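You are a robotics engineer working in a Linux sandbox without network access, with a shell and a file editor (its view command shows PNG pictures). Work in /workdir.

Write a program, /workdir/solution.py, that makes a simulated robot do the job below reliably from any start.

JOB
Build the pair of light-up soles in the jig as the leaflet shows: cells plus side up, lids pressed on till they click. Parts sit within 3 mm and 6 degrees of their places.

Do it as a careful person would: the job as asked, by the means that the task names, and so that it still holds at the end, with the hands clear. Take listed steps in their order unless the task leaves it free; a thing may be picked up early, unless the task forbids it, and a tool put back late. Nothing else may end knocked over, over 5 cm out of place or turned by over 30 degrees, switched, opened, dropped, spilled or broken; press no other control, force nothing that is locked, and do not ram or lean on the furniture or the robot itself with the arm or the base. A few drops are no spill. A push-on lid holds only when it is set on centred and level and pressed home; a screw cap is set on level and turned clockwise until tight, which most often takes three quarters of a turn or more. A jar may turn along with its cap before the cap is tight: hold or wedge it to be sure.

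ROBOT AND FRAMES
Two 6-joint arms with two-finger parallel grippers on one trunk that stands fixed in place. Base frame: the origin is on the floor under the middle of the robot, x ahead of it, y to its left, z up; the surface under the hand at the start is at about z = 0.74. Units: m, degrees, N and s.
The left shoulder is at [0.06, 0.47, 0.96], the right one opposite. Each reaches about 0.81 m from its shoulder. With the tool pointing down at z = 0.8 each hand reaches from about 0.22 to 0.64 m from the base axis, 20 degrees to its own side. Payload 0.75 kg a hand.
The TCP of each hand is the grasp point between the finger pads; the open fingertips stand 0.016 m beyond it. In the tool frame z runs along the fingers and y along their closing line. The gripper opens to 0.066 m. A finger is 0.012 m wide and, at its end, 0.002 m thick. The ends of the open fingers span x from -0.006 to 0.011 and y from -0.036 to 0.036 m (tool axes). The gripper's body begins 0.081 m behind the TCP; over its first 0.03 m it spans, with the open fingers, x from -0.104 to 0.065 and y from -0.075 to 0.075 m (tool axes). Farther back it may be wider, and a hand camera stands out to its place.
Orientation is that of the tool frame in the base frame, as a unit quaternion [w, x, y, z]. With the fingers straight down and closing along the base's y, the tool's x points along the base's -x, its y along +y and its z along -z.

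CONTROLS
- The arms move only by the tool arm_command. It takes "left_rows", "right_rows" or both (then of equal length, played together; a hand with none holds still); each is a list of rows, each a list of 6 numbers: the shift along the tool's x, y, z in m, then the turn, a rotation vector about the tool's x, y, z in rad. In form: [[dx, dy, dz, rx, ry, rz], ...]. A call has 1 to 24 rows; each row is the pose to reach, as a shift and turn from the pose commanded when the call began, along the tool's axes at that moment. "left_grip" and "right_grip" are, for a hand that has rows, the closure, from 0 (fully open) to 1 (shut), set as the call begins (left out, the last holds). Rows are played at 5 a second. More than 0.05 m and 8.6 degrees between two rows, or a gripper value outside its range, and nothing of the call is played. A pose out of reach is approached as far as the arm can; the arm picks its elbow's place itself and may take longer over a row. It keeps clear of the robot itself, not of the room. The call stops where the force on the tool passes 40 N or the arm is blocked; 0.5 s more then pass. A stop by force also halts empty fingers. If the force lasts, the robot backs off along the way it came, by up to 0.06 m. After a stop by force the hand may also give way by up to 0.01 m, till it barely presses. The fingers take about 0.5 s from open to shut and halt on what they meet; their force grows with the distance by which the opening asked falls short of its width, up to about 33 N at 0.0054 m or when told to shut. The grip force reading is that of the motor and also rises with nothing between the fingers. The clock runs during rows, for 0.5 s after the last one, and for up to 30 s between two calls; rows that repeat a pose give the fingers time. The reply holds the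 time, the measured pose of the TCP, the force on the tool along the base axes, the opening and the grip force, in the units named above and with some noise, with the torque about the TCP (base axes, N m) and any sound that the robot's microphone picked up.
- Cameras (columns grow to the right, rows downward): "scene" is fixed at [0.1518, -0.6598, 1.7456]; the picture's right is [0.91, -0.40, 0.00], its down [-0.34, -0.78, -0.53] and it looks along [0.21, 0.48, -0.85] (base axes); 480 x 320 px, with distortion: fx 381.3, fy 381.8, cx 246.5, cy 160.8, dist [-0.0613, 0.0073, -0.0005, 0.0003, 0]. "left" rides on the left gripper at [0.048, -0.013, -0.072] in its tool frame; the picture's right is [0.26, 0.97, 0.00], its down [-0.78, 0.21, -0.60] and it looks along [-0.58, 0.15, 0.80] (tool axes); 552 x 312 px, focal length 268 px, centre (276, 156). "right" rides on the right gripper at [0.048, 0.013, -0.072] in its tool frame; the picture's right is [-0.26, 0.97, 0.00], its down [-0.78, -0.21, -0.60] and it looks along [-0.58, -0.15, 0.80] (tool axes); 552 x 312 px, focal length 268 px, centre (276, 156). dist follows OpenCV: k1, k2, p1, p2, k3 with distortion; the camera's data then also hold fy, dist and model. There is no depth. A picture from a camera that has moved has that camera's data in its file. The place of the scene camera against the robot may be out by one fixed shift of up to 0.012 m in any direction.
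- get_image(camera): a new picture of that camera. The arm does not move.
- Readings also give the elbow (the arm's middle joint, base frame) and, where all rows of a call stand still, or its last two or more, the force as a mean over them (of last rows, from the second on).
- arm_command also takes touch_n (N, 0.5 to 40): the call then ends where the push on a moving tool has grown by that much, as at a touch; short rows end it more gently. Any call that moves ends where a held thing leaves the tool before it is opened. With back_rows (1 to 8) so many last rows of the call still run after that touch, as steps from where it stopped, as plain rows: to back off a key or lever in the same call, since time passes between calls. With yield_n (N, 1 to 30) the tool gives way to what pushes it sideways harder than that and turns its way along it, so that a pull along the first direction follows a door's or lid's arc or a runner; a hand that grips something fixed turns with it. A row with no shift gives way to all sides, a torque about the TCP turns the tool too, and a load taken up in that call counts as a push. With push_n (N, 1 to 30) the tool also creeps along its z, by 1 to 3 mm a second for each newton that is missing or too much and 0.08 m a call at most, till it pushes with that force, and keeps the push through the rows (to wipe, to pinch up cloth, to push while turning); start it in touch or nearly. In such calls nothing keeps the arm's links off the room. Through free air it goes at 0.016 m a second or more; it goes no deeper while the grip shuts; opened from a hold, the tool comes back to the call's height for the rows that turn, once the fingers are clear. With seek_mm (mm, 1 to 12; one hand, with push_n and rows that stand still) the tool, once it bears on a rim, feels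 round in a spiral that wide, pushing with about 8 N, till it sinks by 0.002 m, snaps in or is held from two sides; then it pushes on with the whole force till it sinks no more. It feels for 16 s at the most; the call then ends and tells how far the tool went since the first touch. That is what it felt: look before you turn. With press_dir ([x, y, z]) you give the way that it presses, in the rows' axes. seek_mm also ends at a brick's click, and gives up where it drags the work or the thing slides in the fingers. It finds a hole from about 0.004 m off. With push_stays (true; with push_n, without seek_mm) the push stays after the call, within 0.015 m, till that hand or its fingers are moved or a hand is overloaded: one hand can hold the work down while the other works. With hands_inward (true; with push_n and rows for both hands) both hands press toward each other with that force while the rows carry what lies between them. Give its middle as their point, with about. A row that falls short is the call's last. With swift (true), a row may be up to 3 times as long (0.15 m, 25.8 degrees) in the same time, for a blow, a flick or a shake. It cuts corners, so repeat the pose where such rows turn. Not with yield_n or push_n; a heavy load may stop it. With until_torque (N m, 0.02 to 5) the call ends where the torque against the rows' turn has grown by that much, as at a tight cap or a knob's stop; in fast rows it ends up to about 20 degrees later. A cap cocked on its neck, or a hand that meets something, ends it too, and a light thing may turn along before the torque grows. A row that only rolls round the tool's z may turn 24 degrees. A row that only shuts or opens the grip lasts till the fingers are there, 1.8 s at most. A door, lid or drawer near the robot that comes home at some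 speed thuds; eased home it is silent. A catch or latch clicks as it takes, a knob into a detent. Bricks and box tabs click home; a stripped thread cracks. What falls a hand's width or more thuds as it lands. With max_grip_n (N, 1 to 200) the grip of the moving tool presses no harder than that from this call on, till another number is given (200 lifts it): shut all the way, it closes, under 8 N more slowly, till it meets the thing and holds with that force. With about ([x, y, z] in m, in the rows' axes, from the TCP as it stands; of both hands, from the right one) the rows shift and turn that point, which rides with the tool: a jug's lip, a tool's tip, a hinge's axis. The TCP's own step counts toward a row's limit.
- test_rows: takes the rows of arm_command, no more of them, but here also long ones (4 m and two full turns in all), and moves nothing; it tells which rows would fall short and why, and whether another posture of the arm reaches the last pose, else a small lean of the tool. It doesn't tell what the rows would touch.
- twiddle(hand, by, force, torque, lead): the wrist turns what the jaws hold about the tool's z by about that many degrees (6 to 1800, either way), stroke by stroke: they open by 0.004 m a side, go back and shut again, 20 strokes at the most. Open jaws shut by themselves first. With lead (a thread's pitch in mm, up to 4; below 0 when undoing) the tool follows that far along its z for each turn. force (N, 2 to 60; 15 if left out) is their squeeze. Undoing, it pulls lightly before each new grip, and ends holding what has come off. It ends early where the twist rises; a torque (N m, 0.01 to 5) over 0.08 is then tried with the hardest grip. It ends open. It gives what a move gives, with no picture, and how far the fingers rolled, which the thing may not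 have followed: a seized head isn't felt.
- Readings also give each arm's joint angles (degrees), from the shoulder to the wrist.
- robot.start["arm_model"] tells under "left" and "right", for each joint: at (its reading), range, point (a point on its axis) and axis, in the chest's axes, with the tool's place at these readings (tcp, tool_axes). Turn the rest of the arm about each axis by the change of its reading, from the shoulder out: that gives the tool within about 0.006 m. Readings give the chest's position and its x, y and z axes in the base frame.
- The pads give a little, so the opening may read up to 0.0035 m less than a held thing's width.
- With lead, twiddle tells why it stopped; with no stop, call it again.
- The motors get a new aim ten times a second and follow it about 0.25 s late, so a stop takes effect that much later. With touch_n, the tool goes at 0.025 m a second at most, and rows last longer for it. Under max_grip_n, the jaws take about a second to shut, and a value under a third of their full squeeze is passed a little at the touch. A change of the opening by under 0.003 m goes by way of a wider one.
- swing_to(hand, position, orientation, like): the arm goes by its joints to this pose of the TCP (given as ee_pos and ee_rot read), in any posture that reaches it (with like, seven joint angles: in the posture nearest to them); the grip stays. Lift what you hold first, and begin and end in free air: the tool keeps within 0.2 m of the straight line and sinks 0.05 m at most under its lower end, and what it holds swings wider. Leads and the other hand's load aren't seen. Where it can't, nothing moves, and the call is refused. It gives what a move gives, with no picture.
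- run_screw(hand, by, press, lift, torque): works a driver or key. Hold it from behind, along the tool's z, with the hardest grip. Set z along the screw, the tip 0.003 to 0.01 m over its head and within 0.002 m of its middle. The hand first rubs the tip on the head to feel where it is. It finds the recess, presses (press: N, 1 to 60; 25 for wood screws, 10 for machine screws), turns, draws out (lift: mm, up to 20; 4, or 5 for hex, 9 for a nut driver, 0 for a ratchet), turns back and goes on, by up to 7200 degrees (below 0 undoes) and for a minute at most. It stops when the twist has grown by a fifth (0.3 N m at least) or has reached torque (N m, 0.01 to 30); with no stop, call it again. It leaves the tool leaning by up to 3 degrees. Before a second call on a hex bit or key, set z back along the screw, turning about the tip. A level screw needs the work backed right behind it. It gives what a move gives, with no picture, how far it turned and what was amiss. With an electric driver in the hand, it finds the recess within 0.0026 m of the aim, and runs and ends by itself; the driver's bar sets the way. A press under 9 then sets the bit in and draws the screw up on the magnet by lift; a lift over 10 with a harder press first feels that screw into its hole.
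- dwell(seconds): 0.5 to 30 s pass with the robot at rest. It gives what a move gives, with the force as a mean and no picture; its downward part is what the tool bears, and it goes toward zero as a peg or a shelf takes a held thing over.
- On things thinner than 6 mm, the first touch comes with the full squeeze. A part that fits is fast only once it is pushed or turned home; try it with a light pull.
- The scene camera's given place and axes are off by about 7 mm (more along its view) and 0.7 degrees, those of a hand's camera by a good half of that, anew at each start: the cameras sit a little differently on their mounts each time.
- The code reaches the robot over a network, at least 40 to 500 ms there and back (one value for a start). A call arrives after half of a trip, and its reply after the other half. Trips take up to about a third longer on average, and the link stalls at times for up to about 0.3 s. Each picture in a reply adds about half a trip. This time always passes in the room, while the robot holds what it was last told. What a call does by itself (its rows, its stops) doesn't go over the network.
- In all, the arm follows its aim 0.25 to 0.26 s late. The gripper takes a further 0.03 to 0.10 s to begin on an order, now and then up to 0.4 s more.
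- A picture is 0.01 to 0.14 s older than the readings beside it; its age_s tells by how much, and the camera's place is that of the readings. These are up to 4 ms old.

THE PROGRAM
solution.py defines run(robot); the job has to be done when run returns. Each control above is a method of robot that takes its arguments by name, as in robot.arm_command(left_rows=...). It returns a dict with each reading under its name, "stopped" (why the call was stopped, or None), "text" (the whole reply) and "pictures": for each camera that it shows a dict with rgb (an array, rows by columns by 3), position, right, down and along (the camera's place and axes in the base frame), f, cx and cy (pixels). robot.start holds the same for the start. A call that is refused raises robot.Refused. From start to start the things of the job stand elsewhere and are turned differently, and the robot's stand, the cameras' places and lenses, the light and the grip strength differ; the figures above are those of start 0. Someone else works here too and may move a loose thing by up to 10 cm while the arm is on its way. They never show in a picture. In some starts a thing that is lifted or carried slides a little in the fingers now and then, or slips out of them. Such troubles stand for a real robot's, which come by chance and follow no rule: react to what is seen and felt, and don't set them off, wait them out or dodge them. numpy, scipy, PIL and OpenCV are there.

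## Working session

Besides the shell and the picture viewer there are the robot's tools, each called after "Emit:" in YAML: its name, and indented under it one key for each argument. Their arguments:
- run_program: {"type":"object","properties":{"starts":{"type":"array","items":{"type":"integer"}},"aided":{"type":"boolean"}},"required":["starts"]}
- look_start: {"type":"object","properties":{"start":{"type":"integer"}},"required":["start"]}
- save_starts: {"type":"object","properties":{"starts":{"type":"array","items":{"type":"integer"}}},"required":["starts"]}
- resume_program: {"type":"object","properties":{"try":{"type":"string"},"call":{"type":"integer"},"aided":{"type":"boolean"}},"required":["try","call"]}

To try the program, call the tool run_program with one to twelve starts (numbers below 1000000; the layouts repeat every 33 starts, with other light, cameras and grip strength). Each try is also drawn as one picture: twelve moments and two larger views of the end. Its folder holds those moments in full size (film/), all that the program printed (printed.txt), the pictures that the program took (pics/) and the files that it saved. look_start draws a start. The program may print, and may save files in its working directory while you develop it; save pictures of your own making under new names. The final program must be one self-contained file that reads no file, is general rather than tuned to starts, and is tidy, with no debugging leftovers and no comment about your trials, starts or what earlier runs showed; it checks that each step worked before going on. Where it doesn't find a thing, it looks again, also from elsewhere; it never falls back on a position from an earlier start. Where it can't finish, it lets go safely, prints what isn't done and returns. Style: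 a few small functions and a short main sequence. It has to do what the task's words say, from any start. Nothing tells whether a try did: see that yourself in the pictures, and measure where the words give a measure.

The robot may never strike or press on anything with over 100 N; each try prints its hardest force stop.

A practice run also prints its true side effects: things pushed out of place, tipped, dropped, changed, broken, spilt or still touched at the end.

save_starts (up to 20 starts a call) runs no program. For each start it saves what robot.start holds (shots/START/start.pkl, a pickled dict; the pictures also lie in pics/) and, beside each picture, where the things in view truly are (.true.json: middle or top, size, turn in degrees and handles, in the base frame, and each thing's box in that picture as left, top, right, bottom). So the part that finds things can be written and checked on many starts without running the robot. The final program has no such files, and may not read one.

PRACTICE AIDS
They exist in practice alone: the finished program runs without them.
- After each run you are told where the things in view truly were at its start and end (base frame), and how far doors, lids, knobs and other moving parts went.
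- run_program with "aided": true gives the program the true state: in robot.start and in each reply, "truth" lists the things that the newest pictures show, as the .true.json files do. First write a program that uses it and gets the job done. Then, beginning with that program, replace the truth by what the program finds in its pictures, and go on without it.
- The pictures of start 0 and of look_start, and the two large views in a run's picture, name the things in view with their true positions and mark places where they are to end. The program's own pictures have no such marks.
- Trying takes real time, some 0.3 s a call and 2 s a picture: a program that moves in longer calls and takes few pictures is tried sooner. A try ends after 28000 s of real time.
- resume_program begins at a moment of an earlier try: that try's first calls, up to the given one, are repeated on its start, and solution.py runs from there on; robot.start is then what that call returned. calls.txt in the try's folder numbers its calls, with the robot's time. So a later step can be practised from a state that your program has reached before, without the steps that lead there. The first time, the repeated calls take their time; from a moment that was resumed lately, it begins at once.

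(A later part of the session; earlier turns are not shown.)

```bash
cd /workdir && cat dev/src/f_job.py
```

```text
# ---------------------------------------------------------------- finding the parts

ORDER = ("outsole", "midsole", "ball cushion", "toe cushion", "shank", "heel light", "cell", "lid")
SOUGHT = ("jig", "cell rest", "outsole", "midsole", "ball cushion", "toe cushion", "shank", "heel light", "lid")
ASKEW = np.r_[3, 3, 3, rad([9, 9, 4])]
ON_REST = np.r_[1.5, 1.5, LYING[2:]]
FALLEN = np.r_[8, 8, 10, rad([12, 12, 12])]
SURVEY = [(310, 500), (300, 270), (290, 50), (450, 30), (470, 270), (480, 510), (650, 500), (650, 280), (620, 80)]
SPOTS = at_height(np.mgrid[230:731:50, -600:601:50].reshape(2, -1).T, TABLE)


class Job:
    def __init__(self, robot):
        self.world = World()
        self.room = Room(self.world)
        self.arms = {side: Arm(robot, self.room, side) for side in (1, -1)}
        self.busy = None

    @property
    def jig(self):
        return max(self.world.all("jig"), key=lambda t: t.score)

    def use(self, side):
        """Gives the bench to one arm."""
        if self.busy not in (None, self.arms[side]):
            self.busy.travel(self.busy.home)
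        self.busy = self.arms[side]
        return self.busy

    def scan(self, view):
        for kind in SOUGHT:
            self.world.notice(view, kind)
        for shank in self.loose("shank", 1):
            if not shank.askew and any(t.covers(shank.T, -5) for t in self.world.all("midsole")):
                self.world.things.remove(shank)
        self.room.note(view)

    def glances(self, points, distance):
        """Pictures of one place after another, each from another side than the last."""
        views = []
        for point in points:
            arm = self.viewer(point)
            T, cost = arm.viewpoint(point, distance, 0, views)
            if cost < np.inf:
                arm.travel(T, OPEN)
                views = [self.look(arm)]
                yield views[0]

    def sweep(self, shown):
        """Scans the bench, each picture aimed at the spot that has been shown least."""
        def least_shown():
            spot = SPOTS[shown.argmin()]
            shown[norm(SPOTS - spot, axis=1) < 60] += 0.5
            return spot

        for view in self.glances((least_shown() for _ in range(30)), 280):
            self.scan(view)
            shown += view.takes_in(SPOTS)
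            yield view

    def survey(self):
        shown = norm(SPOTS - SPOTS.mean(0), axis=1) / 2000
        for arm in sorted(self.arms.values(), key=lambda arm: -arm.side * arm.T[1, 3]):
            arm.travel(arm.home, OPEN)
        for side in (1, -1):
            arm, shots = self.use(side), []
            for x, y in SURVEY:
                T, cost = arm.viewpoint(np.array([x, y * side, TABLE]), 300)
                if cost < np.inf:
                    arm.travel(T)
                    shots.append(arm.picture())
            arm.mount = fit_mount([View(p, arm.mount, OPEN) for p, _ in shots], arm.mount, OPEN)
            log('MOUNT', fit_mount.quality, deg(twist(inv(given_mount(side)) @ arm.mount)))  #DEV
            for shot in shots[3:] + shots[2::-1]:
                self.scan(view := arm.view(*shot))
                shown += view.takes_in(SPOTS)
        log('SURVEY', ''.join(f'{len(self.world.all(k))}' for k in SOUGHT))  #DEV
        for count, _ in enumerate(self.sweep(shown), 1):
            if count >= 4 and all(len(self.world.all(kind)) >= 2 - (kind == "jig") for kind in SOUGHT):
                break
        if not self.world.all("jig"):
            raise Trouble("no jig is to be found")
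        for rest in self.world.all("cell rest"):
            self.world.put(Thing("cell", 1), raised(rest.T, REST_HEIGHT), ON_REST)
        log('SURVEY', ''.join(f'{len(self.world.all(k))}' for k in SOUGHT))  #DEV

    def seat_for(self, kind, side):
        """The thing that a part goes into, and the part's pose in its frame."""
        if kind == "outsole":
            return self.jig, pose((*JIG_POCKET * [side, 1], 7.9))
        if kind in POCKETS:
            base, local = "midsole", pose((*np.multiply(POCKETS[kind][0], [side, 1]), 12.2 * (kind != "heel light")))
        else:
            base, height = {"midsole": ("outsole", 4.1), "cell": ("heel light", 9), "lid": ("heel light", 13)}[kind]
            local = pose(height * Z)
        if not self.fitted(base, side):
            raise Trouble(f"the {base} must go in first")
        return self.fitted(base, side)[0], local

    def fitted(self, kind, side):
        return [t for t in self.world.all(kind) if t.fitted and t.side == side]

    def loose(self, kind, side):
        return [t for t in self.world.all(kind) if not t.seat and (t.side == side or kind not in HANDED)]

    def viewer(self, point):
        """Gives the bench to the arm that sees a point best."""
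        return self.use(min(self.arms, key=lambda s: self.arms[s].viewpoint(point, 200)[1] + (self.arms[s] is not self.busy)))

    def look(self, arm):
        """A picture, which is also tied to the jig and to what lies in it."""
        view = arm.look()
        covered = [t.seat for t in self.world.all("midsole") if t is not arm.load]
        for thing in self.world.things:
            if thing.kind == "jig" or thing.fitted and thing.shape.holes and thing not in covered:
                self.world.observe(view, thing, enough=0.18)
        return view

    def triangulate(self, thing, starts, doubt):
        """Finds from three sides how a part lies near one of these poses, the first being the likeliest."""
        self.world.put(thing, starts[0], doubt)
        arm, views = self.viewer(thing.top), []
        for _ in range(3):
            T, cost = arm.viewpoint(thing.top, 135 + thing.shape.radius, 0.55, views)
            if cost < np.inf:
                arm.travel(T, OPEN)
                views.append(self.look(arm))
        fits = []
        for T in starts if views else []:
            looks = [(view, view.camera, self.world.hidden(view, thing, T)) for view in views]
            d, _, share, count = fit(looks, thing.shape, T, np.diag(doubt ** 2), None, thing.foot, np.geomspace(2.5 * doubt[2], 2, 5))
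            T = T @ untwist(d)
            colour = np.median([coloured(view, thing.kind, thing.shape, T) for view in views])
            fits.append((share * (count > 0.5 * len(thing.shape.rim) and colour > 0.5) - 0.04 * bool(fits), T))
            if len(fits) == 1: log('colour', thing.kind, colour)  #DEV
        share, T = max(fits, key=lambda f: f[0], default=(0, starts[0]))
        note('inspect', thing.kind, thing.side, starts, [(v.n, v.camera, v.arm.mount, v.arm.width) for v in views], thing.seat and thing.goal, truth_of(thing))  #DEV
        log('inspect', thing.kind, np.array([f[0] * 10 for f in fits]), deg(twist(inv(starts[0]) @ T)), 'proud', thing.seat and thing.proud(T), truth_of(thing))  #DEV
        self.world.put(thing, T, ASKEW / 2)
        return share > 0.6

    def plus_up(self, cell):
        """Looks for the plus on a cell."""
        for view in self.glances([cell.top] * 3, 140):
            if not cell.seat and not self.world.observe(view, cell):
                raise Lost
            log('PLUS', plus_contrast(view, cell), truth_of(cell))  #DEV
            if plus_contrast(view, cell) > 0.12:
                return True
        return False

    def examine(self, thing):
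        """Finds how a part lies that has turned up again, or drops it from the list. Tells whether it is there."""
        T, askew, thing.askew = thing.T, thing.askew, True
        leans = raised(T, 5) @ spin(at_height(circle(2), 0), min(0.4, 15 / thing.shape.radius))
        if not self.triangulate(thing, [T, raised(T, 8), raised(T, -8), *leans], FALLEN / 2):
            self.world.things.remove(thing)
        elif not askew and abs(thing.T[2, 3] - T[2, 3]) < 2.5 and norm(thing.T[2, :2]) < min(0.15, 3 / thing.shape.radius):
            thing.askew = False
            self.world.put(thing, level(thing.T, T[2, 3]), np.r_[2, 2, ON_REST[2:]])
        return thing in self.world.things

    def fallen(self, view, kind):
        """Enters a part that lies unknown on top of something, if there is one."""
        for _, side, T in list(self.world.sightings(view, kind, TABLE + 22, FALLEN)):
            thing = Thing(kind, side)
            thing.T, thing.askew = T, True
            unknown = all(norm((t.T - T)[:2, 3]) > 12 for t in self.world.all(kind))
            if unknown and any(t.covers(T, thing.shape.radius + 5) for t in self.world.things) and self.examine(thing):
                return

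    def cells(self, view):
        """Enters the cells that a picture shows on the mat, on a rest or fallen at its foot."""
        self.world.notice(view, "cell")
        places = [(REST_HEIGHT * Z, ON_REST)] + [(p, ASKEW) for d in (32, 44, 56) for p in at_height(circle(d)[::4], 2)]
        for rest in self.world.all("cell rest"):
            if view.takes_in(rest.T[None, :3, 3])[0]:
                fits = [self.world.trial(view, SHAPES[1]["cell"], rest.T @ pose(p), doubt) for p, doubt in places]
                best = np.argmax([share * (count > 25) + 0.2 * (i == 0) for i, (_, share, count) in enumerate(fits)])
                T, share, _ = fits[best]
                if share > 0.6 and all(norm((t.T - T)[:2, 3]) > 15 for t in self.world.all("cell")):
                    self.world.put(cell := Thing("cell", 1), T, places[best][1])
                    cell.askew = best > 0

    def search(self, kind, side, near):
        """Looks for a part that is missing, from the place where it was last known outward."""
        known = set(self.loose(kind, side))
        for view in self.sweep(norm(SPOTS[:, :2] - near[:2, 3], axis=1) / 200):
            if kind == "cell":
                self.cells(view)
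            if not [thing for thing in set(self.loose(kind, side)) - known if self.examine(thing)]:
                self.fallen(view, kind)
            if set(self.loose(kind, side)) - known:
                return
        if not self.loose(kind, side):
            raise Trouble(f"no {kind} is to be found")

    # ------------------------------------------------------------ carrying the parts

    def hold_on(self, view, thing, grasp):
        """A part's pose in the fingers, which may have pushed or turned it. Unseen, it counts as centred by them."""
        for by in (2, 6):
            self.world.loosen(thing, by)
            if self.world.observe(view, thing):
                return inv(view.hand) @ thing.T
        hold = inv(view.hand) @ thing.T
        return pose(-(hold @ grasp.T)[1, 3] * Y) @ hold

    def pick(self, thing, leg):
        """Takes hold of a part and lifts it. Returns the arm."""
        arm, grasp = self.use(leg.side), leg.grasp

        def above(height):
            return raised(thing.T @ grasp.T, height)

        def sight():
            view, planned, side = self.look(arm), thing.T, thing.side
            if "cushion" in thing.kind and not thing.askew:
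                self.world.notice(view, thing.kind)
            change = twist(inv(planned) @ thing.T)
            if thing.side != side or norm(change[:3]) > 15 or norm(change[3:]) > 0.3 or not self.world.observe(view, thing):
                raise Lost

        thing.tried.append(leg)
        arm.travel(above(28) @ pose(-35 * Z), grasp.opening)
        if arm.meets_itself(above(-6)):
            log('BARRED')  #DEV
            thing.tried.append(leg)
            raise Lost
        sight()
        arm.glide(above(28))
        allowance, on_mat = np.zeros(3), thing.top[2] - DEPTHS[thing.kind] < TABLE
        for tries in range(6):
            sight()
            arm.glide(pose(allowance) @ above(0), free=False)
            miss = ((arm.T - above(0)) @ [3, 0, 16, 1])[:3]
            log('miss', miss @ arm.T[:3, :3], miss[2])  #DEV
            if on_mat:
                miss[2] -= np.clip(miss[2], 0, 1.7)
            if abs(miss[2]) < 1.3 + tries / 4 and abs(miss @ arm.T[:3, 0]) < 2.5:
                break
            allowance -= 0.6 * np.clip(miss, -6, [6, 6, 3 - 2.5 * (miss[2] > DEPTHS[thing.kind] - 1 > 3)])
            allowance[2] = max(allowance[2], -2 if on_mat else -4.5)
            self.world.loosen(thing, 1)
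            arm.rise(26)
        arm.grip(0, 15 if thing.kind == "cell" else 200)
        view = self.look(arm)
        log('width', arm.width, grasp.width, truth_of(thing))  #DEV
        if abs(arm.width - grasp.width) > 2 + grasp.width / 10:
            arm.grip(grasp.opening)
            thing.tried.append(leg)
            raise Lost
        arm.hold = arm.grasped = self.hold_on(view, thing, grasp)
        arm.load, thing.askew = thing, False
        arm.rise(55)
        arm.look()
        return arm

    def let_go(self, arm, T, doubt):
        thing, arm.load = arm.load, None
        arm.grip(arm.width + (5 if thing.kind == "cell" else 8))
        self.world.put(thing, T, doubt)
        arm.rise(55)

    def set_down(self, arm, spot):
        arm.travel(raised(spot, 55) @ inv(arm.hold))
        for height in (22, -1):
            self.look(arm)
            tips = carry(spot @ inv(arm.hold), skin(arm.width))[:, 2].min()
            arm.glide(raised(spot, max(height, TABLE - tips)) @ inv(arm.hold), free=height > 0)
        self.let_go(arm, level(arm.T @ arm.hold, spot[2, 3]), np.r_[2, 2, LYING[2:5], 0.06])

    def free_spot(self, arm):
        """The handiest spot of the mat for the held part."""
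        spots = self.room.free_spots(arm.load, 20)
        poses = raised(spots, 2) @ inv(arm.grasped)
        costs = strain(self.world, arm.side, self.room.heights(arm.load), poses, arm.width + 8, 4)
        return spots[np.argmin(costs + norm((poses - arm.T)[:, :3, 3], axis=1) / 200 + spots[:, 2, 3] / 5)]

    def unload(self, arm):
        """Lets go, low over the mat, of a part whose place in the fingers isn't known."""
        with suppress(Lost):
            if not arm.empty():
                T = raised(self.free_spot(arm), 2) @ inv(arm.grasped)
                arm.travel(raised(T, 55))
                arm.glide(T, free=False)
        arm.load = None
        arm.grip(arm.width + 12)

    def turn_over(self, cell):
        """Stands a cell on its edge, drags it past upright and lets it fall on its other face."""
        leg = somersault(self.room, cell)
        log('TURN', leg.side, np.degrees(np.arcsin(leg.grasp.T[2, 0])), leg.target[:3, 3])  #DEV
        arm = self.pick(cell, leg)
        T, ahead = leg.target @ inv(arm.hold), leg.target[:3, 2] * [1, 1, 0]
        arm.travel(raised(T, 55))
        for height in (22, 0):
            arm.glide(raised(T, height), free=height > 0)
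        arm.trace([pose(6 * ahead - Z) @ T, pose(13 * ahead - 5 * Z) @ T], [5, 5])
        self.let_go(arm, level(pose(13 * ahead) @ leg.target, TABLE), LYING)
        raise Lost

    def room_to_sink(self, arm, thing):
        """The height above home at which the fingertips come to bear on the seat."""
        return max(0, thing.seat.top[2] - carry(thing.goal @ inv(arm.hold), skin(arm.width))[:, 2].min())

    def descend(self, arm, thing, local, allowance=(0, 0, 0)):
        """Brings the held part down to a pose that is given against its home, looking on the way."""
        arm.travel(raised(thing.goal @ local, 55) @ inv(arm.hold))
        self.look(arm)
        arm.glide(raised(thing.goal @ local, 24) @ inv(arm.hold))
        self.look(arm)
        arm.glide(pose(allowance) @ thing.goal @ local @ inv(arm.hold), free=False)

    def hook_in(self, arm, thing, attempt, allowance):
        """Dips a corner of the held part into the seat and draws it against the walls.

        Then lays the part level, if the arm can. Tells whether it did.
        """
        depth, heights = thing.depth, self.room.heights(thing)

        def hand(shift, local=np.eye(4)):
            return thing.goal @ pose(shift) @ local @ inv(arm.hold)

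        def cost(way):
            T = hand(depth * Z, tipped(thing, way))
            fingers = carry(T, skin(arm.width))[:, 2].min() - thing.seat.top[2]
            reach = norm(carry(T, 16 * Z[None]) - carry(thing.goal, thing.shape.radius * way[None]))
            return strain(self.world, arm.side, heights, T[None], arm.width, 20)[0] + max(0, 4 - fingers) / 2 + reach / 80

        ways = sorted(leads(thing), key=cost)
        if cost(ways[0]) == np.inf:
            raise Lost
        way = ways[attempt % 2] if cost(ways[1]) < cost(ways[0]) + 1 else ways[0]
        self.descend(arm, thing, pose((depth - 4.5) * Z - 3 * way) @ tipped(thing, way))
        log('hook', way, deg(twist(inv(thing.goal) @ arm.T @ arm.hold)))  #DEV
        poses = [hand(3 * way + (depth - 5.5) * Z, tipped(thing, way))]
        levelled = joint_margin(self.world.joints(arm.side, hand(0 * Z))) > 0
        if levelled:
            floor = min(depth - 4.5, self.room_to_sink(arm, thing)) - 3
            poses += [hand(2 * way + (depth - 6) * Z), hand(0.5 * way + floor * Z)]
        drawn = pose(allowance + 1.5 * ("cushion" in thing.kind) * thing.goal[:3, :3] @ way)
        arm.trace(drawn @ np.array(poses + [raised(poses[-1], -0.5)]), [5, 8, 4, 2])
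        self.stirred(thing)
        return levelled

    def insert(self, arm, thing):
        """Works the held part into its seat, or sets a thin one over it, to drop in. Tells whether that went well."""
        allowance, self.world.click = np.zeros(3), False
        for attempt in range(4):
            levelled = thing.kind in LEADS and self.hook_in(arm, thing, attempt, allowance)
            if thing.kind not in LEADS:
                self.descend(arm, thing, pose((self.room_to_sink(arm, thing) - 1) * Z), allowance)
            if self.clicked(thing):
                return True
            self.look(arm)
            T = arm.T @ arm.hold
            sunk = np.clip(thing.depth - thing.proud(T), 0, 3) * levelled
            ok = thing.astray(T) < 1.3 + 0.4 * attempt + sunk and not ("sole" in thing.kind and levelled and sunk < 2)
            log('TRIAL', thing.kind, 'OK' if ok else 'no', 'proud %.1f depth %.1f lift %.1f' % (thing.proud(T), thing.depth, self.room_to_sink(arm, thing)), deg(twist(inv(thing.goal) @ T)), truth_of(thing), '' if levelled else 'unlevelled')  #DEV
            if ok:
                return True
            allowance[:2] -= (0.7 if levelled else 0.5) * np.clip((T - thing.goal)[:2, 3], -4, 4)
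            arm.rise(thing.depth + 45)
        return False

    def carry_on(self, thing, seat, local):
        """Takes a part along the next leg of its way: to a stop on the mat, or into its seat."""
        self.room.settle(self.jig)
        if thing.kind == "cell" and not thing.askew and not (self.plus_up(thing) and not flipper(thing)):  #DEV
            self.turn_over(thing)  #DEV
        #FINAL if thing.kind == "cell" and not thing.askew and not self.plus_up(thing):
        #FINAL     self.turn_over(thing)
        leg = route(self.room, thing, seat.T @ local)
        log('LEG', thing.kind, thing.side, leg.side, leg.last, leg.grasp.width, np.degrees(np.arcsin(leg.grasp.T[2, 0])), leg.target[:3, 3], 'cost', route.why[0])  #DEV
        arm = self.pick(thing, leg)
        if not leg.last:
            self.set_down(arm, leg.target)
            thing.tried.pop()
            return
        thing.seat, thing.local = seat, local @ spin(Z, yaw_of(inv(seat.T @ local) @ leg.target))
        if mischief(self, arm, thing): return  #DEV
        try:
            went_in = self.insert(arm, thing)
        except Lost:
            if not (went_in := thing.astray(arm.T @ arm.hold) < 25 and arm.empty()):
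                raise
        if went_in:
            return self.let_go(arm, thing.goal, ASKEW)
        thing.seat = None
        thing.tried.append(leg)
        self.set_down(arm, self.free_spot(arm))

    # ------------------------------------------------------------ seeing a part home

    def stirred(self, thing):
        for t in thing.stack()[1:-1]:
            self.world.loosen(t, 0.5)

    def clicked(self, thing):
        return thing.kind == "lid" and self.world.click

    def inspect(self, thing):
        """Finds how a part lies at its seat: home, on top, twisted, with one side on the rim, or as it last did."""
        rim, starts = at_height(thing.shape.rim, 0), [pose(), pose(thing.depth * Z), inv(thing.goal) @ thing.T]
        starts += [pose(thing.depth * Z, turn / thing.shape.radius * Z) for turn in (-6, 6)]
        for way in at_height(circle(4) / 2, 0):
            low, length = rim[np.argmin(rim @ way)], np.ptp(rim @ way)
            for lift in (0, thing.depth / 3)[:1 + (thing.depth > 12)]:
                lean = spin(np.cross(way, Z), min(thing.depth / length, 0.45))
                starts.append(pose(low + 2 * way + lift * Z) @ lean @ pose(-low))
        if not self.triangulate(thing, thing.goal @ np.array(starts), ASKEW * 0.6):
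            raise Lost

    def fingertips(self, point, angles):
        """The handiest arm and pose for touching a point with the shut fingers."""
        poses, leans = hands_at(point, angles)
        heights = self.room.heights()
        costs = {side: leans + strain(self.world, side, heights, poses, 0, 30) + 0.4 * (arm is not self.busy)
                 for side, arm in self.arms.items()}
        side = min(costs, key=lambda s: costs[s].min())
        if costs[side].min() == np.inf:
            raise Trouble("a place is out of reach")
        return self.use(side), poses[costs[side].argmin()]

    def touch(self, arm, thing, T):
        """Brings the shut fingers down to a pose that is given against a thing's seat."""
        local = inv(thing.goal) @ T
        arm.travel(raised(T, 55), 0)
        for height in (24, 0):
            self.look(arm)
            arm.glide(raised(thing.goal @ local, height), free=height > 0)
        return thing.goal @ local

    def nudge(self, thing, extra):
        """Pushes the side of a part that rides on the rim of its seat inward."""
        outline = carry(inv(thing.goal) @ thing.T, at_height(thing.shape.rim, 0))
        outward = normals(thing.shape.rim)
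        over = np.sum((outline[:, :2] - thing.shape.rim) * outward, 1)
        i = np.argmax(gaussian_filter1d(over + 0.5 * outline[:, 2], 2, mode="wrap"))
        way = thing.goal[:3, :2] @ outward[i]
        edge = carry(thing.T, at_height(thing.shape.rim[i:i + 1], thing.shape.height))[0]
        floor = max(t.top[2] for t in thing.stack()[1:])
        arm, T = self.fingertips(np.r_[edge[:2], floor + np.clip((edge[2] - floor) / 4, 0.5, 3)], np.arctan2(way[1], way[0]) + rad([-30, 0, 30]))
        body = carry(T, np.linspace(skin(0), np.roll(skin(0), -4, 0), 8)[:, np.r_[0:4, 12:16]].reshape(-1, 3))
        front = np.max((edge - body[body[:, 2] < edge[2] + 1]) @ way, initial=2)
        T = self.touch(arm, thing, pose((front + 3.5) * way) @ T)
        end = pose(-(6 + extra + np.clip(over[i], 1, 5)) * way) @ T
        arm.trace([end, pose(-0.5 * way) @ end, raised(pose(4 * way) @ end, 4)], [8, 2, 3])
        log('NUDGE', thing.kind, way, over[i], front, extra)  #DEV
        arm.rise(45)
        self.stirred(thing)

    def press(self, lid):
        """Presses the middle of a lid ever harder, till it clicks."""
        arm, T = self.fingertips(lid.top, rad(np.arange(0, 180, 20)))
        T = self.touch(arm, lid, T)
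        start = arm.aim - arm.joints(T)
        for depth in range(5, 40, 5):
            reply = arm.play([start + arm.joints(raised(T, ahead - depth)) for ahead in (2, 0, 0)])
            log('press', depth, werr(arm.T, T), reply[arm.name + '_wrist_force'])  #DEV
            if self.clicked(lid) or reply["stopped"] or reply[arm.name + "_wrist_force"][2] > 27 or norm((arm.T - T)[:2, 3]) > 6:
                break
        arm.trace([raised(T, 1), raised(T, 45)], [4, 3])
        self.stirred(lid)

    def settle(self, thing):
        """Checks a part that was let go at its seat and helps it home. Tells whether it is.

        The microphone can miss a click, so a lid also counts as home if it lies right down after a firm press.
        """
        extra, before = 0, np.inf
        allowed = {"cell": thing.depth - 2, "lid": -3}.get(thing.kind, min(thing.depth / 2, 3))
        for attempt in range(6):
            if not self.clicked(thing):
                self.inspect(thing)
            astray, proud = thing.astray(thing.T), thing.proud(thing.T)
            extra, before = extra + 3 * (proud > before - 1), proud
            if self.clicked(thing) or -3 < proud < allowed and astray < 3:
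                self.world.put(thing, level(thing.T, thing.goal[2, 3]), np.r_[0.6, 0.6, LYING[2:5], 0.6 / thing.shape.radius])
                thing.fitted = True
                return True
            if thing.kind == "lid" and (astray < 3 if proud < 2.3 else astray < 2 and attempt % 2 == 0):
                self.press(thing)
                allowed = 1 if allowed < 0 else 2.3
            elif astray > 7 or attempt == 5 or extra > 9:
                break
            else:
                self.nudge(thing, extra)
        thing.seat, thing.askew = None, True
        return False

    def install(self, kind, side):
        """Brings one part home, whatever becomes of it on the way."""
        seat, local = self.seat_for(kind, side)
        thing, tried = None, []
        if kind == "lid" and not self.fitted("cell", side):
            raise Trouble("the cell must go in first")
        for _ in range(20):
            if thing is None:
                if not self.loose(kind, side):
                    self.search(kind, side, self.jig.T)
                thing = max(self.loose(kind, side), key=lambda t: (t.askew, t.T[1, 3] * side))
                thing.side, thing.tried = side, tried
            try:
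                self.carry_on(thing, seat, local)
                if thing.seat and self.settle(thing):
                    break
            except Lost:
                log('LOST', kind, truth_of(thing))  #DEV
                near = thing.T
                if self.busy.load:
                    self.unload(self.busy)
                    near = self.busy.T
                self.world.things.remove(thing)
                thing = None
                self.search(kind, side, near)
            except Trouble:
                if thing.seat or len(self.loose(kind, side)) < 2:
                    raise
                self.world.things.remove(thing)
                thing = None
        else:
            raise Trouble(f"the {kind} won't go in")
        if kind == "cell" and not self.plus_up(thing):
            raise Trouble("the cell shows no plus")

    def clear(self):
        """Puts down what a hand still holds and takes the hands away from the work."""
        for arm in sorted(self.arms.values(), key=lambda arm: arm is not self.busy):
            with suppress(Trouble, arm.robot.Refused):
                if arm.load:
                    self.unload(arm)
                arm.travel(arm.home, OPEN)


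def run(robot):
    job = Job(robot)
    try:
        job.survey()
    except (Trouble, robot.Refused) as trouble:
        print(f"Nothing is done: {trouble}.")
        return job.clear()
    for kind in ORDER:
        for side, name in ((1, "left"), (-1, "right")):
            try:
                job.install(kind, side)
            except (Trouble, robot.Refused) as trouble:
                print(f"Not done: the {name} {kind}, as {trouble}.")
                job.clear()
    job.clear()
```

```bash
cd /workdir && cat dev/src/a_base.py dev/src/b_see.py
```

```text
"""Builds the pair of light-up soles in the jig.

The hand cameras find the parts by their outlines, and the same pictures calibrate the arms.
Lengths are in mm, angles in radians unless named degrees, poses are 4 x 4 matrices.
"""
from collections import namedtuple
from contextlib import suppress
from functools import cache

import cv2
import numpy as np
from scipy.interpolate import CubicSpline
from scipy.ndimage import gaussian_filter1d
from scipy.spatial import cKDTree
from scipy.spatial.transform import Rotation

TABLE = 740.0
X, Y, Z = np.eye(3)
norm, rad = np.linalg.norm, np.radians


class Trouble(Exception):
    """A step that can't be carried through."""


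class Lost(Exception):
    """A part is not where it was taken to be."""


# ---------------------------------------------------------------- poses

def pose(shift=(0, 0, 0), turn=(0, 0, 0)):
    shift, turn = np.broadcast_arrays(np.array(shift, float), np.array(turn, float))
    T = np.zeros(shift.shape[:-1] + (4, 4))
    T[..., :3, :3] = Rotation.from_rotvec(turn.reshape(-1, 3).copy()).as_matrix().reshape(T[..., :3, :3].shape)
    T[..., :3, 3], T[..., 3, 3] = shift, 1
    return T


def spin(axis, angle):
    return pose(turn=np.multiply.outer(angle, axis))


def inv(T):
    return np.linalg.inv(T)


def twist(T):
    return np.r_[T[:3, 3], Rotation.from_matrix(T[:3, :3]).as_rotvec()]


def untwist(d):
    return pose(d[:3], d[3:])


def carry(T, points):
    return points @ np.swapaxes(T[..., :3, :3], -1, -2) + T[..., None, :3, 3]


def adjoint(T):
    """Takes a small twist in the frame T to the frame in which T is given."""
    R = T[:3, :3]
    return np.block([[R, np.cross(T[:3, 3], R.T).T], [0 * R, R]])


def yaw_of(T):
    return np.arctan2(T[1, 0], T[0, 0])


def level(T, z):
    return pose((T[0, 3], T[1, 3], z), yaw_of(T) * Z)


def raised(T, height):
    return pose(np.multiply.outer(height, Z)) @ T


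def at_height(curve, z):
    return np.c_[curve, np.broadcast_to(z, len(curve))]


# ---------------------------------------------------------------- the parts' drawings

def normals(curve):
    t = np.roll(curve, -1, 0) - np.roll(curve, 1, 0)
    return np.c_[t[:, 1], -t[:, 0]] / np.maximum(norm(t, axis=1), 1e-9)[:, None]


def evenly(curve, step=1.5):
    ring = np.vstack([curve, curve[:1]])
    s = np.r_[0, np.cumsum(norm(np.diff(ring, axis=0), axis=1))]
    at = np.linspace(0, s[-1], max(8, int(s[-1] / step)), endpoint=False)
    return np.c_[np.interp(at, s, ring[:, 0]), np.interp(at, s, ring[:, 1])]


def spline(knots, step=1.5):
    ring = np.array(knots + knots[:1])
    s = np.r_[0, np.cumsum(norm(np.diff(ring, axis=0), axis=1))]
    return evenly(CubicSpline(s, ring, bc_type="periodic")(np.linspace(0, s[-1], 900, endpoint=False)), step)


def rounded(width, length, radius, step=1.5):
    a = (np.arange(120) + 0.5) * np.pi / 60
    way = np.c_[np.cos(a), np.sin(a)]
    return evenly(radius * way + np.sign(way) * [width / 2 - radius, length / 2 - radius], step)


def circle(diameter):
    return rounded(diameter, diameter, diameter / 2)


def grown(curve, by):
    return curve + by * normals(curve)


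# Outlines of the left sole: x to the right, y toward the toe.
SOLE = spline([(-11.8, 88.2), (-27, 69.1), (-35.5, 30.9), (-29.1, -23.6), (-26.9, -57.3), (-20.2, -83.7), (-15.3, -88.6),
               (17.1, -88), (26.8, -60.9), (26.6, -21.9), (28.3, -1.7), (32.7, 19.1), (22.6, 83.3), (12.2, 91.9)], 3)
POCKETS = {
    "toe cushion": ((-0.1, 68.2), spline([(24.8, -6.6), (25, -3.3), (24.3, -1), (7.7, 18.1), (-8.9, 13.8), (-20.2, -0.3),
                                          (-24.6, -11.1), (-25.1, -14), (-23, -17.7), (-19.3, -18.4), (-17.2, -18),
                                          (20.1, -9.7), (22, -9.1)])),
    "ball cushion": ((-0.3, 30.4), spline([(25.8, 17.4), (22.7, 19), (19.9, 18.7), (9.1, 16.3), (-20.3, 9.7), (-25.9, 7.2),
                                           (-27.1, 1.9), (-27.2, -1.6), (-26.6, -12.1), (-24.9, -17.6), (-21.9, -18.9),
                                           (-18.7, -18.5), (20.9, -9.7), (23.1, -9), (25.1, -7.3), (26.1, -3.7),
                                           (27.2, 11.9)])),
    "shank": ((0.3, -13), rounded(17.6, 41.4, 4.1)),
    "heel light": ((0.45, -59), rounded(32.3, 38.3, 4.9)),
}
JIG_POCKET = np.array([-52.2, -0.25])
GAP = 0.8
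LETTERS = {1: [[(-2.9, 4.6), (-2.9, -4.3), (3.4, -4.3)]],
           -1: [[(-3, -4.3), (-3, 3.8), (1.5, 3.8), (2.9, 1.9), (1.5, -0.3), (-3, -0.3)], [(0.3, -0.3), (3, -4.3)]]}


class Shape:
    """A part as a prism, with the edges that a camera sees. The tint grows from the surroundings to the part."""

    def __init__(self, rim, height, tint, holes=(), foot=0.0, side=1):
        def mirrored(curve):
            return (curve * [side, 1])[::side]

        self.rim, self.height, self.tint, self.foot = mirrored(rim), height, np.array(tint, float), foot
        self.holes, self.dark = [mirrored(hole) for hole in holes], max(tint) < 0
        edges = [(self.rim, height, 1, 0), (self.rim, foot, 1, 1)] + [(hole, height, -1, 2) for hole in self.holes]
        self.points = np.vstack([at_height(curve, z) for curve, z, _, _ in edges])
        self.normals = np.vstack([at_height(sign * normals(curve), 0) for curve, _, sign, _ in edges])
        self.group = np.concatenate([np.full(len(curve), group) for curve, _, _, group in edges])
        self.hull = self.points[self.group < 2][::3]
        self.radius = norm(self.rim, axis=1).max()
        self.step = norm(self.rim[1] - self.rim[0])


def drawings(side):
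    inlay = {kind: grown(curve, -GAP) for kind, (_, curve) in POCKETS.items()}
    tray = grown(SOLE, 4.74) + JIG_POCKET
    parts = {
        "jig": (rounded(223.5, 229.5, 0.3, 4), 12.8, (1, 0.3, 0), [tray, (tray * [-1, 1])[::-1]]),
        "outsole": (grown(SOLE, 3.74), 14, (1, 0, -0.8), [grown(SOLE, 0.83)]),
        "midsole": (SOLE, 18.05, (1, 1, 1), [curve + at for at, curve in POCKETS.values()]),
        "toe cushion": (inlay["toe cushion"], 9, (1, 1, -2)),
        "ball cushion": (inlay["ball cushion"], 9, (-1.3, 0, 1)),
        "shank": (inlay["shank"], 5.5, (-1, -1, -1)),
        "heel light": (grown(inlay["heel light"], 0.1), 16.5, (-1, 2, -0.8), [circle(21.55)]),
        "lid": (circle(25.3), 9.2, (2, -1, -1), (), 3.8),
        "cell": (circle(19.8), 3.1, (0, 0, 0)),
        "cell rest": (circle(39.3), 3.3, (0, 0, 0)),
    }
    return {kind: Shape(*args, side=side) for kind, args in parts.items()}


SHAPES = {side: drawings(side) for side in (1, -1)}
HANDED = ("outsole", "midsole", "toe cushion", "ball cushion")
ROUND = ("cell", "cell rest", "lid")
REST_HEIGHT = 16.0

# ---------------------------------------------------------------- the arm and its hand

UPPER, FORE, WRIST, CRANK = 305.8, 300.0, 199.7, rad(11.22)
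# The joints' ranges for planning, and for commands.
LOW, HIGH = rad([-170, -100, 27, -168, 12, -168]), rad([170, 69.4, 170, 168, 121, 168])
ENDS = rad([[-174, -103, 15, -174, 2, -174], [174, 69.8, 177, 174, 125.5, 174]])
OPEN = 66.0
# A finger's outline at its tip: x, distance outward from the pad's edge, z.
FINGER_EDGE = np.array([(13.8, 14.3, -12.6), (8.3, 0.3, 16.7), (-1.7, -0.1, 15.7), (-11.9, 2.7, -12.6)])
FINGER_PIECES = [np.array([(8.3, 0.3, 16.7), (-1.7, -0.1, 15.7), (18, 24, -33), (18, 4.5, -33), (-26, 6.5, -52)]),
                 np.array([(x, y, z) for x, z in ((18, -29), (23, -36), (24, -45), (-20, -45)) for y in (4.5, 27)] +
                          [(x, y, z) for x, z in ((17, -62), (-30, -80)) for y in (7, 45)])]


def finger(points, sign, width):
    return np.c_[points[:, 0], sign * (width / 2 + points[:, 1]), points[:, 2]]


def shoulder(side):
    return np.array([60, 470 * side, 960.0])


def forward(side, q):
    q = np.moveaxis(q, -1, 0)
    T = pose(shoulder(side)) @ spin(Z, q[0]) @ spin(Y, q[1] + CRANK) @ pose(UPPER * Z) @ spin(Y, q[2] - CRANK)
    return T @ pose(FORE * Z) @ spin(Z, q[3]) @ spin(Y, q[4]) @ spin(Z, q[5]) @ pose(WRIST * Z)


def inverse(side, T):
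    w = T[..., :3, 3] - WRIST * T[..., :3, 2] - shoulder(side)
    d = np.minimum(norm(w, axis=-1), UPPER + FORE - 0.01)
    heading = np.arctan2(w[..., 1], w[..., 0])
    upper = np.arctan2(norm(w[..., :2], axis=-1), w[..., 2])
    upper = upper - np.arccos(np.clip((UPPER ** 2 + d * d - FORE ** 2) / (2 * UPPER * d), -1, 1))
    bend = np.arccos(np.clip((d * d - UPPER ** 2 - FORE ** 2) / (2 * UPPER * FORE), -1, 1))
    M = spin(Y, -upper - bend) @ spin(Z, -heading) @ T
    return np.stack([heading, upper - CRANK, bend + CRANK, np.arctan2(M[..., 1, 2], M[..., 0, 2]),
                     np.arccos(np.clip(M[..., 2, 2], -1, 1)), np.arctan2(M[..., 2, 1], -M[..., 2, 0])], -1)


def joint_margin(q):
    return np.minimum(q - LOW, HIGH - q).min(-1)


def picture_pose(picture):
    T = pose(1000 * np.array(picture["position"]))
    T[:3, :3] = Rotation.from_matrix(np.array([picture[k] for k in ("right", "down", "along")]).T).as_matrix()
    return T


def tool_pose(reply, name):
    w, x, y, z = reply[name + "_ee_rot"]
    return pose(1000 * np.array(reply[name + "_ee_pos"]), Rotation.from_quat([x, y, z, w]).as_rotvec())


def given_mount(side):
    right, along = np.array([0.257 * side, 0.9665, 0]), np.array([-0.576, 0.153 * side, 0.803])
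    return picture_pose(dict(position=(0.048, -0.013 * side, -0.072), right=right, down=np.cross(along, right), along=along))


# ---------------------------------------------------------------- pictures

MAT = np.array([115.0, 133.0, 148.0])
# How much the lower edge of a part's wall counts: a seat hides it and shadows blur it.
IN_SEAT, ON_MAT, IN_AIR = 0.0, 0.3, 1.0


class View:
    """One picture of a hand camera, white-balanced on the mat, with the fingers masked."""

    def __init__(self, picture, mount, width):
        self.f, self.centre = picture["f"], np.array([picture["cx"], picture["cy"]]) - 0.5
        self.rgb = np.array(picture["rgb"], np.float32)
        self.size = np.array(self.rgb.shape[1::-1])
        self.camera, self.arm = None, None
        self.fingers = self.mask([carry(inv(mount), finger(piece, sign, width))
                                  for sign in (1, -1) for piece in FINGER_PIECES], 4)
        soft = cv2.GaussianBlur(self.rgb, (0, 0), 1) + 8
        chroma = np.log(soft / MAT)
        like_mat = (np.ptp(chroma, axis=2) < 0.17) & (abs(chroma[..., 1]) < 0.5) & ~self.fingers
        gain = (MAT + 8) / np.median(soft[like_mat], axis=0) if like_mat.mean() > 0.1 else np.ones(3)
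        self.rgb *= np.float32(gain)
        soft *= np.float32(gain)
        self.light = soft[..., 1]
        self.red, self.blue = np.log(soft[..., 0] / self.light), np.log(soft[..., 2] / self.light)
        self.grey = (abs(self.red) < 0.13) & (abs(self.blue) < 0.12) & (self.blue - self.red < 0.12)
        self.mat = (abs(self.red + 0.16) < 0.1) & (abs(self.blue - 0.11) < 0.08) & ~self.grey & ~self.fingers

    def pixels(self, points):
        return self.f * points[..., :2] / np.maximum(points[..., 2:], 3) + self.centre

    def on_plane(self, pixels, z):
        rays = np.c_[(pixels - self.centre) / self.f, np.ones(len(pixels))] @ self.camera[:3, :3].T
        return self.camera[:2, 3] + rays[:, :2] * ((z - self.camera[2, 3]) / np.minimum(rays[:, 2], -1e-3))[:, None]

    def mask(self, bodies, margin):
        mask = np.zeros(self.rgb.shape[:2], np.uint8)
        for points in bodies:
            if points[:, 2].min() > -25:
                cv2.fillConvexPoly(mask, cv2.convexHull(self.pixels(points).round().astype(np.int32)), 1)
        return cv2.dilate(mask, np.ones((2 * margin + 1,) * 2, np.uint8)) > 0

    def shows(self, pixels, hidden):
        at = np.clip(pixels, 0, self.size - 1).round().astype(int)
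        return ((pixels > 3) & (pixels < self.size - 4)).all(-1) & ~hidden[at[..., 1], at[..., 0]]

    def takes_in(self, spots):
        """Which spots of the bench the picture shows well, with their surroundings."""
        around = carry(inv(self.camera), spots[:, None] + at_height(circle(2) * 30, 0))
        steep = norm(spots - self.camera[:3, 3], axis=1) < min(480, 1.7 * (self.camera[2, 3] - TABLE))
        return self.shows(self.pixels(around), self.fingers).all(1) & steep

    def sample(self, pixels):
        return cv2.remap(self.rgb, np.float32(pixels), None, cv2.INTER_CUBIC, borderMode=cv2.BORDER_REPLICATE)

    def edges(self, pixels, across, tint, reach):
        """Offsets along `across` to the nearest strong fall of the tint, and how strong that is."""
        steps = np.arange(-reach - 1.5, reach + 1.6, 0.5)
        line, along = pixels[:, None] + steps[:, None] * across[:, None], across[:, None, ::-1] * [1, -1]
        colours = sum(self.sample(line + k * along) for k in (-1, 0, 1)) / 3
        fall = (colours[:, :-4] - colours[:, 4:] + colours[:, 1:-3] - colours[:, 3:-1]) / 3
        strength = norm(fall, axis=2) * (fall @ tint >= 0)
        middle = strength[:, 1:-1]
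        peaks = np.sqrt(middle) * (middle >= strength[:, :-2]) * (middle > strength[:, 2:])
        best = (peaks * np.exp(-(steps[3:-3] / reach) ** 2)).argmax(1)
        a, b, c = (strength[np.arange(len(best)), best + k] for k in range(3))
        shift = np.clip(0.25 * (a - c) / np.minimum(a - 2 * b + c, -1e-6), -0.5, 0.5)
        return steps[3:-3][best] + shift, b * (peaks.max(1) > 0)

    def patches(self, kind):
        """Masks of the pixels that have the colour of this kind of part."""
        red, blue, light, grey = self.red, self.blue, self.light, self.grey
        return {
            "jig": lambda: [grey & (light < 105), grey & (light < 135)],
            "outsole": lambda: [(red > 0.3) & (blue < -0.25 * red)],
            "midsole": lambda: [grey & (light > 170), grey & (light > 205)],
            "toe cushion": lambda: [(blue < -0.35) & (abs(red - 0.1) < 0.2)],
            "ball cushion": lambda: [(blue - red > 0.47) & (blue > 0.14)],
            "shank": lambda: [(grey & (light < 130)) | (light < 60)],
            "heel light": lambda: [(red < -0.05) & (blue < -0.02) & (red + blue < -0.17)],
            "lid": lambda: [(red > 0.22) & (blue > -0.3 * red)],
            "cell": lambda: [grey],
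            "cell rest": lambda: [grey],
        }[kind]()


def edge_rows(view, shape, M, hidden, foot, reach):
    """Follows a shape's edges, with the shape at M in the camera's frame.

    Returns for each point how it moves with the pose, how far off it is found, how strongly, and two weights.
    """
    points, outward = carry(M, shape.points), shape.normals @ M[:3, :3].T
    pixels = view.pixels(points)
    facing = -np.sum(points * outward, 1) / norm(points, axis=1)
    wall = facing * (shape.height - shape.foot) * view.f / points[:, 2].clip(3)
    walled = wall > (0 if foot == IN_AIR else 1 if shape.dark else 3)
    brink = 0 if shape.dark else 0.3 * (wall > 3) if foot == IN_AIR else 1
    worth = np.choose(shape.group, [np.where(walled, brink, 1), foot * walled, 1])
    use = view.shows(pixels, hidden) & (points[:, 2] > 30) & (worth > 0)
    if use.sum() < 6:
        return np.zeros((0, 7)), *np.zeros((4, 0))
    points, outward, pixels, wall, group = (a[use] for a in (points, outward, pixels, wall, shape.group))
    along = view.pixels(points + 0.1 * np.cross(M[:3, 2], outward)) - pixels
    across = along[:, ::-1] * [-1, 1] / norm(along, axis=1)[:, None]
    offset, strength = view.edges(pixels, across, shape.tint, reach)
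    if foot == IN_AIR:
        strength *= (group != 0) | (wall < 3) | (offset < 0.6 * wall)
    slope = np.c_[across, -np.sum(across * points[:, :2], 1) / points[:, 2]] * view.f / points[:, 2:] @ M[:3, :3]
    J = np.c_[slope, np.cross(shape.points[use], slope), np.ones(len(slope))]
    return J, offset, strength, worth[use], np.minimum(1, 2.5 * shape.step * norm(along, axis=1))


def fit(looks, shape, T, spread, start=None, foot=ON_MAT, reaches=(6, 4, 2.5, 2)):
    """Fits a shape's edges to pictures, each given as (view, camera's pose, hidden pixels).

    The pose T and its covariance `spread` are what is known. Returns the twist from T to the fitted pose, its
    covariance, the share of the edge points that were found and their number.
    """
    known = inv(np.pad(spread, (0, 1)) + np.diag([1e-4] * 3 + [1e-9] * 3 + [(0.3 * len(looks)) ** 2]))
    d = np.zeros(7) if start is None else np.r_[twist(inv(T) @ start), 0]
    for reach in reaches:
        rows = [edge_rows(view, shape, inv(camera) @ T @ untwist(d[:6]), hidden, foot, reach)
                for view, camera, hidden in looks]
        J, offset, strength, worth, density = map(np.concatenate, zip(*rows))
        if len(J) < 12:
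            return d[:6], spread, 0.0, 0
        trust = np.clip((strength - 2) / 10, 0, 1) * worth * density
        step = np.r_[np.zeros(6), d[6]]
        for scale in (0.7, 0.4, 0.3, 0.3):
            weight = trust / (1 + ((offset - J @ step) / (scale * reach)) ** 2) ** 2 / (0.4 * reach) ** 2
            H = known + J.T @ (J * weight[:, None])
            step = np.linalg.solve(H, J.T @ (weight * offset) - known @ np.r_[d[:6], 0])
        d = np.r_[twist(untwist(d[:6]) @ untwist(step[:6])), step[6]]
    found = np.exp(-((offset - J @ step) / 0.9) ** 2) * (strength > 4)
    return d[:6], inv(H)[:6, :6], np.average(found, weights=worth), len(found)


def blobs(view, kind, z):
    """Outlines, laid on the plane where they belong, of the patches that have a part's colour and size."""
    shape = SHAPES[1][kind]
    area = cv2.contourArea(np.float32((shape.holes[0] if kind == "jig" else shape.rim)))
    masks = [cv2.morphologyEx(np.uint8(m & ~view.fingers), cv2.MORPH_OPEN, np.ones((3, 3), np.uint8)) for m in view.patches(kind)]
    near_fingers = cv2.dilate(np.uint8(view.fingers), np.ones((5, 5), np.uint8)) > 0
    for contour in [c for mask in masks for c in cv2.findContours(mask, cv2.RETR_CCOMP, cv2.CHAIN_APPROX_NONE)[0]]:
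        if len(contour) < 24 or cv2.contourArea(contour, oriented=True) > 0:
            continue
        pixels = gaussian_filter1d(contour[:, 0].astype(float), 1.5, axis=0, mode="wrap")
        top = view.on_plane(pixels, z + shape.height)
        toward = view.camera[:2, 3] - top
        steep = norm(toward, axis=1).max() < 1.7 * (view.camera[2, 3] - z)
        if steep and 0.35 < cv2.contourArea(np.float32(top)) / area < 2.8:
            outward = normals(top)
            if kind not in ("jig", "midsole"):
                near = np.sum(outward * toward, 1) > 0
                top[near] = view.on_plane(pixels[near], z + shape.foot)
            use = np.flatnonzero(view.shows(pixels, near_fingers))
            around = (pixels - 5 * normals(pixels))[use]
            on_mat = kind == "jig" or z > TABLE + 1 or np.sum(view.shows(around, ~view.mat)) > 0.5 * len(use)
            if len(use) > 0.55 * len(pixels) and on_mat:
                use = use[::max(1, len(use) // 50)]
                yield top[use] @ [1, 1j], outward[use] @ [1, 1j]


def alignments(rim, points, outward, count):
    """The best ways (misfit, place, yaw) to lay an outline on points, which are given as complex numbers."""
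    tree, model, model_out = cKDTree(rim), rim @ [1, 1j], normals(rim) @ [1, 1j]
    slack = 1.5 + np.ptp(rim) / 45

    def nearest(place, turn):
        local = (points - place[:, None]) / turn[:, None]
        gaps, index = tree.query(np.stack([local.real, local.imag], -1))
        return np.minimum(gaps / slack / 2, 1).mean(1), model[index], 1 / (1 + (gaps / slack) ** 2)

    seeds = np.arange(3) * len(points) // 3
    turn = (outward[seeds, None] / model_out[::2]).ravel()
    place = (points[seeds, None] - turn.reshape(3, -1) * model[::2]).ravel()
    for keep in (30, 30, 20, 20, 14, 14, 14, 14, 14, 14):
        misfit, near, weight = nearest(place, turn)
        best = np.argsort(misfit)[:keep]
        misfit, near, weight = misfit[best], near[best], weight[best] / weight[best].sum(1)[:, None]
        here, there = weight @ points, np.sum(weight * near, 1)
        turn = np.exp(1j * np.angle(np.sum(weight * (points - here[:, None]) * np.conj(near - there[:, None]), 1)))
        place = here - turn * there
    found = []
    for m, p, t in zip(misfit, place, turn):
        if m < 0.55 and all(abs(t - np.exp(1j * yaw)) > 0.4 for _, _, yaw in found):
            found.append((m, p, np.angle(t)))
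    return found[:count]


def coloured(view, kind, shape, T):
    """The share of a ring just inside a part's outline that has the part's colour."""
    ring = grown(shape.holes[0], -8) if kind == "jig" else grown(shape.rim, -1.6)
    pixels = view.pixels(carry(inv(view.camera) @ T, at_height(ring, shape.height)))
    other = view.fingers | ~np.any(view.patches(kind), axis=0)
    return view.shows(pixels, other).sum() / max(1, view.shows(pixels, view.fingers).sum())


def plus_contrast(view, cell):
    """How clearly four dark spokes meet near the middle of a cell's top."""
    middles = np.mgrid[-3.5:3.6:0.5, -3.5:3.6:0.5].reshape(2, -1).T
    rings = (middles[:, None] + 2.6 * spin(Z, np.arange(48) * np.pi / 24)[:, :2, 0]).reshape(-1, 2)
    pixels = view.pixels(carry(inv(view.camera) @ cell.T, at_height(rings, cell.shape.height)))
    light = np.log(view.sample(pixels.reshape(-1, 48, 2)).sum(2).clip(0) + 30)
    spokes = np.minimum(np.roll(light, 6, 1), np.roll(light, -6, 1)) - light
    return spokes.reshape(-1, 4, 12).min(1).max()


def mark_match(view, M, shape, strokes):
    """How well dark strokes show in the middle of a part's top."""
    grid = np.stack(np.meshgrid(*[np.arange(-7.5, 7.6, 0.5)] * 2), -1).reshape(-1, 2)
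    patch = view.sample(view.pixels(carry(M, at_height(grid, shape.height))).reshape(31, 31, 2)).sum(2)
    mark = np.zeros((25, 25), np.uint8)
    cv2.polylines(mark, [np.int32(np.round((np.array(s) * 2 + 12) * 8)) for s in strokes], False, 255, 2, cv2.LINE_AA, 3)
    return cv2.matchTemplate(-patch, cv2.GaussianBlur(np.float32(mark), (0, 0), 1), cv2.TM_CCOEFF_NORMED).max()


def fit_mount(views, mount, width):
    """Where the camera truly sits, from the outline of the open fingers in pictures with differing backgrounds."""
    view = views[0]
    view.rgb = np.max([v.rgb for v in views], axis=0)
    grey = cv2.GaussianBlur(view.rgb.mean(2).clip(50, 100), (0, 0), 1.5)
    ends = np.array([finger(FINGER_EDGE, sign, width) for sign in (1, -1)])
    ways = np.repeat(np.diff(ends, axis=1).reshape(-1, 3), 12, 0)
    points = np.repeat(ends[:, :3].reshape(-1, 3), 12, 0) + np.tile(np.linspace(0.12, 0.88, 12), 6)[:, None] * ways
    points, ways = carry(inv(mount), points), ways @ mount[:3, :3]
    along = view.pixels(points + 0.01 * ways) - view.pixels(points)
    across = along[:, ::-1] * [-1, 1] * np.repeat([1, -1], 36)[:, None] / norm(along, axis=1)[:, None]
    shifts = np.mgrid[-10:10.1:0.8, -10:10.1:0.8, -24:24.1:1.5].reshape(3, -1).T
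    pixels = view.pixels(points + shifts[:, None])
    outside, inside = (cv2.remap(grey, np.float32(pixels + k * across), None, cv2.INTER_LINEAR) for k in (2.5, -2.5))
    M = pose(shifts[np.argmax((outside - inside).sum(1))])
    known = np.diag(1 / np.r_[8, 8, 8, rad([0.3, 0.3, 0.3])] ** 2)
    for reach in (4, 3, 2, 2):
        P = carry(M, points)
        offset, strength = view.edges(view.pixels(P), across, -np.ones(3), reach)
        slope = np.c_[across, -np.sum(across * P[:, :2], 1) / P[:, 2]] * view.f / P[:, 2:]
        J, weight = np.c_[slope, np.cross(P, slope)], (strength > 6) / (1 + (3 * offset / reach) ** 2)
        M = untwist(np.linalg.solve(known + J.T @ (J * weight[:, None]), J.T @ (weight * offset) - known @ twist(M))) @ M
    fit_mount.quality = np.mean((abs(offset) < 0.7) & (strength > 6))  #DEV
    return mount @ inv(M)
```

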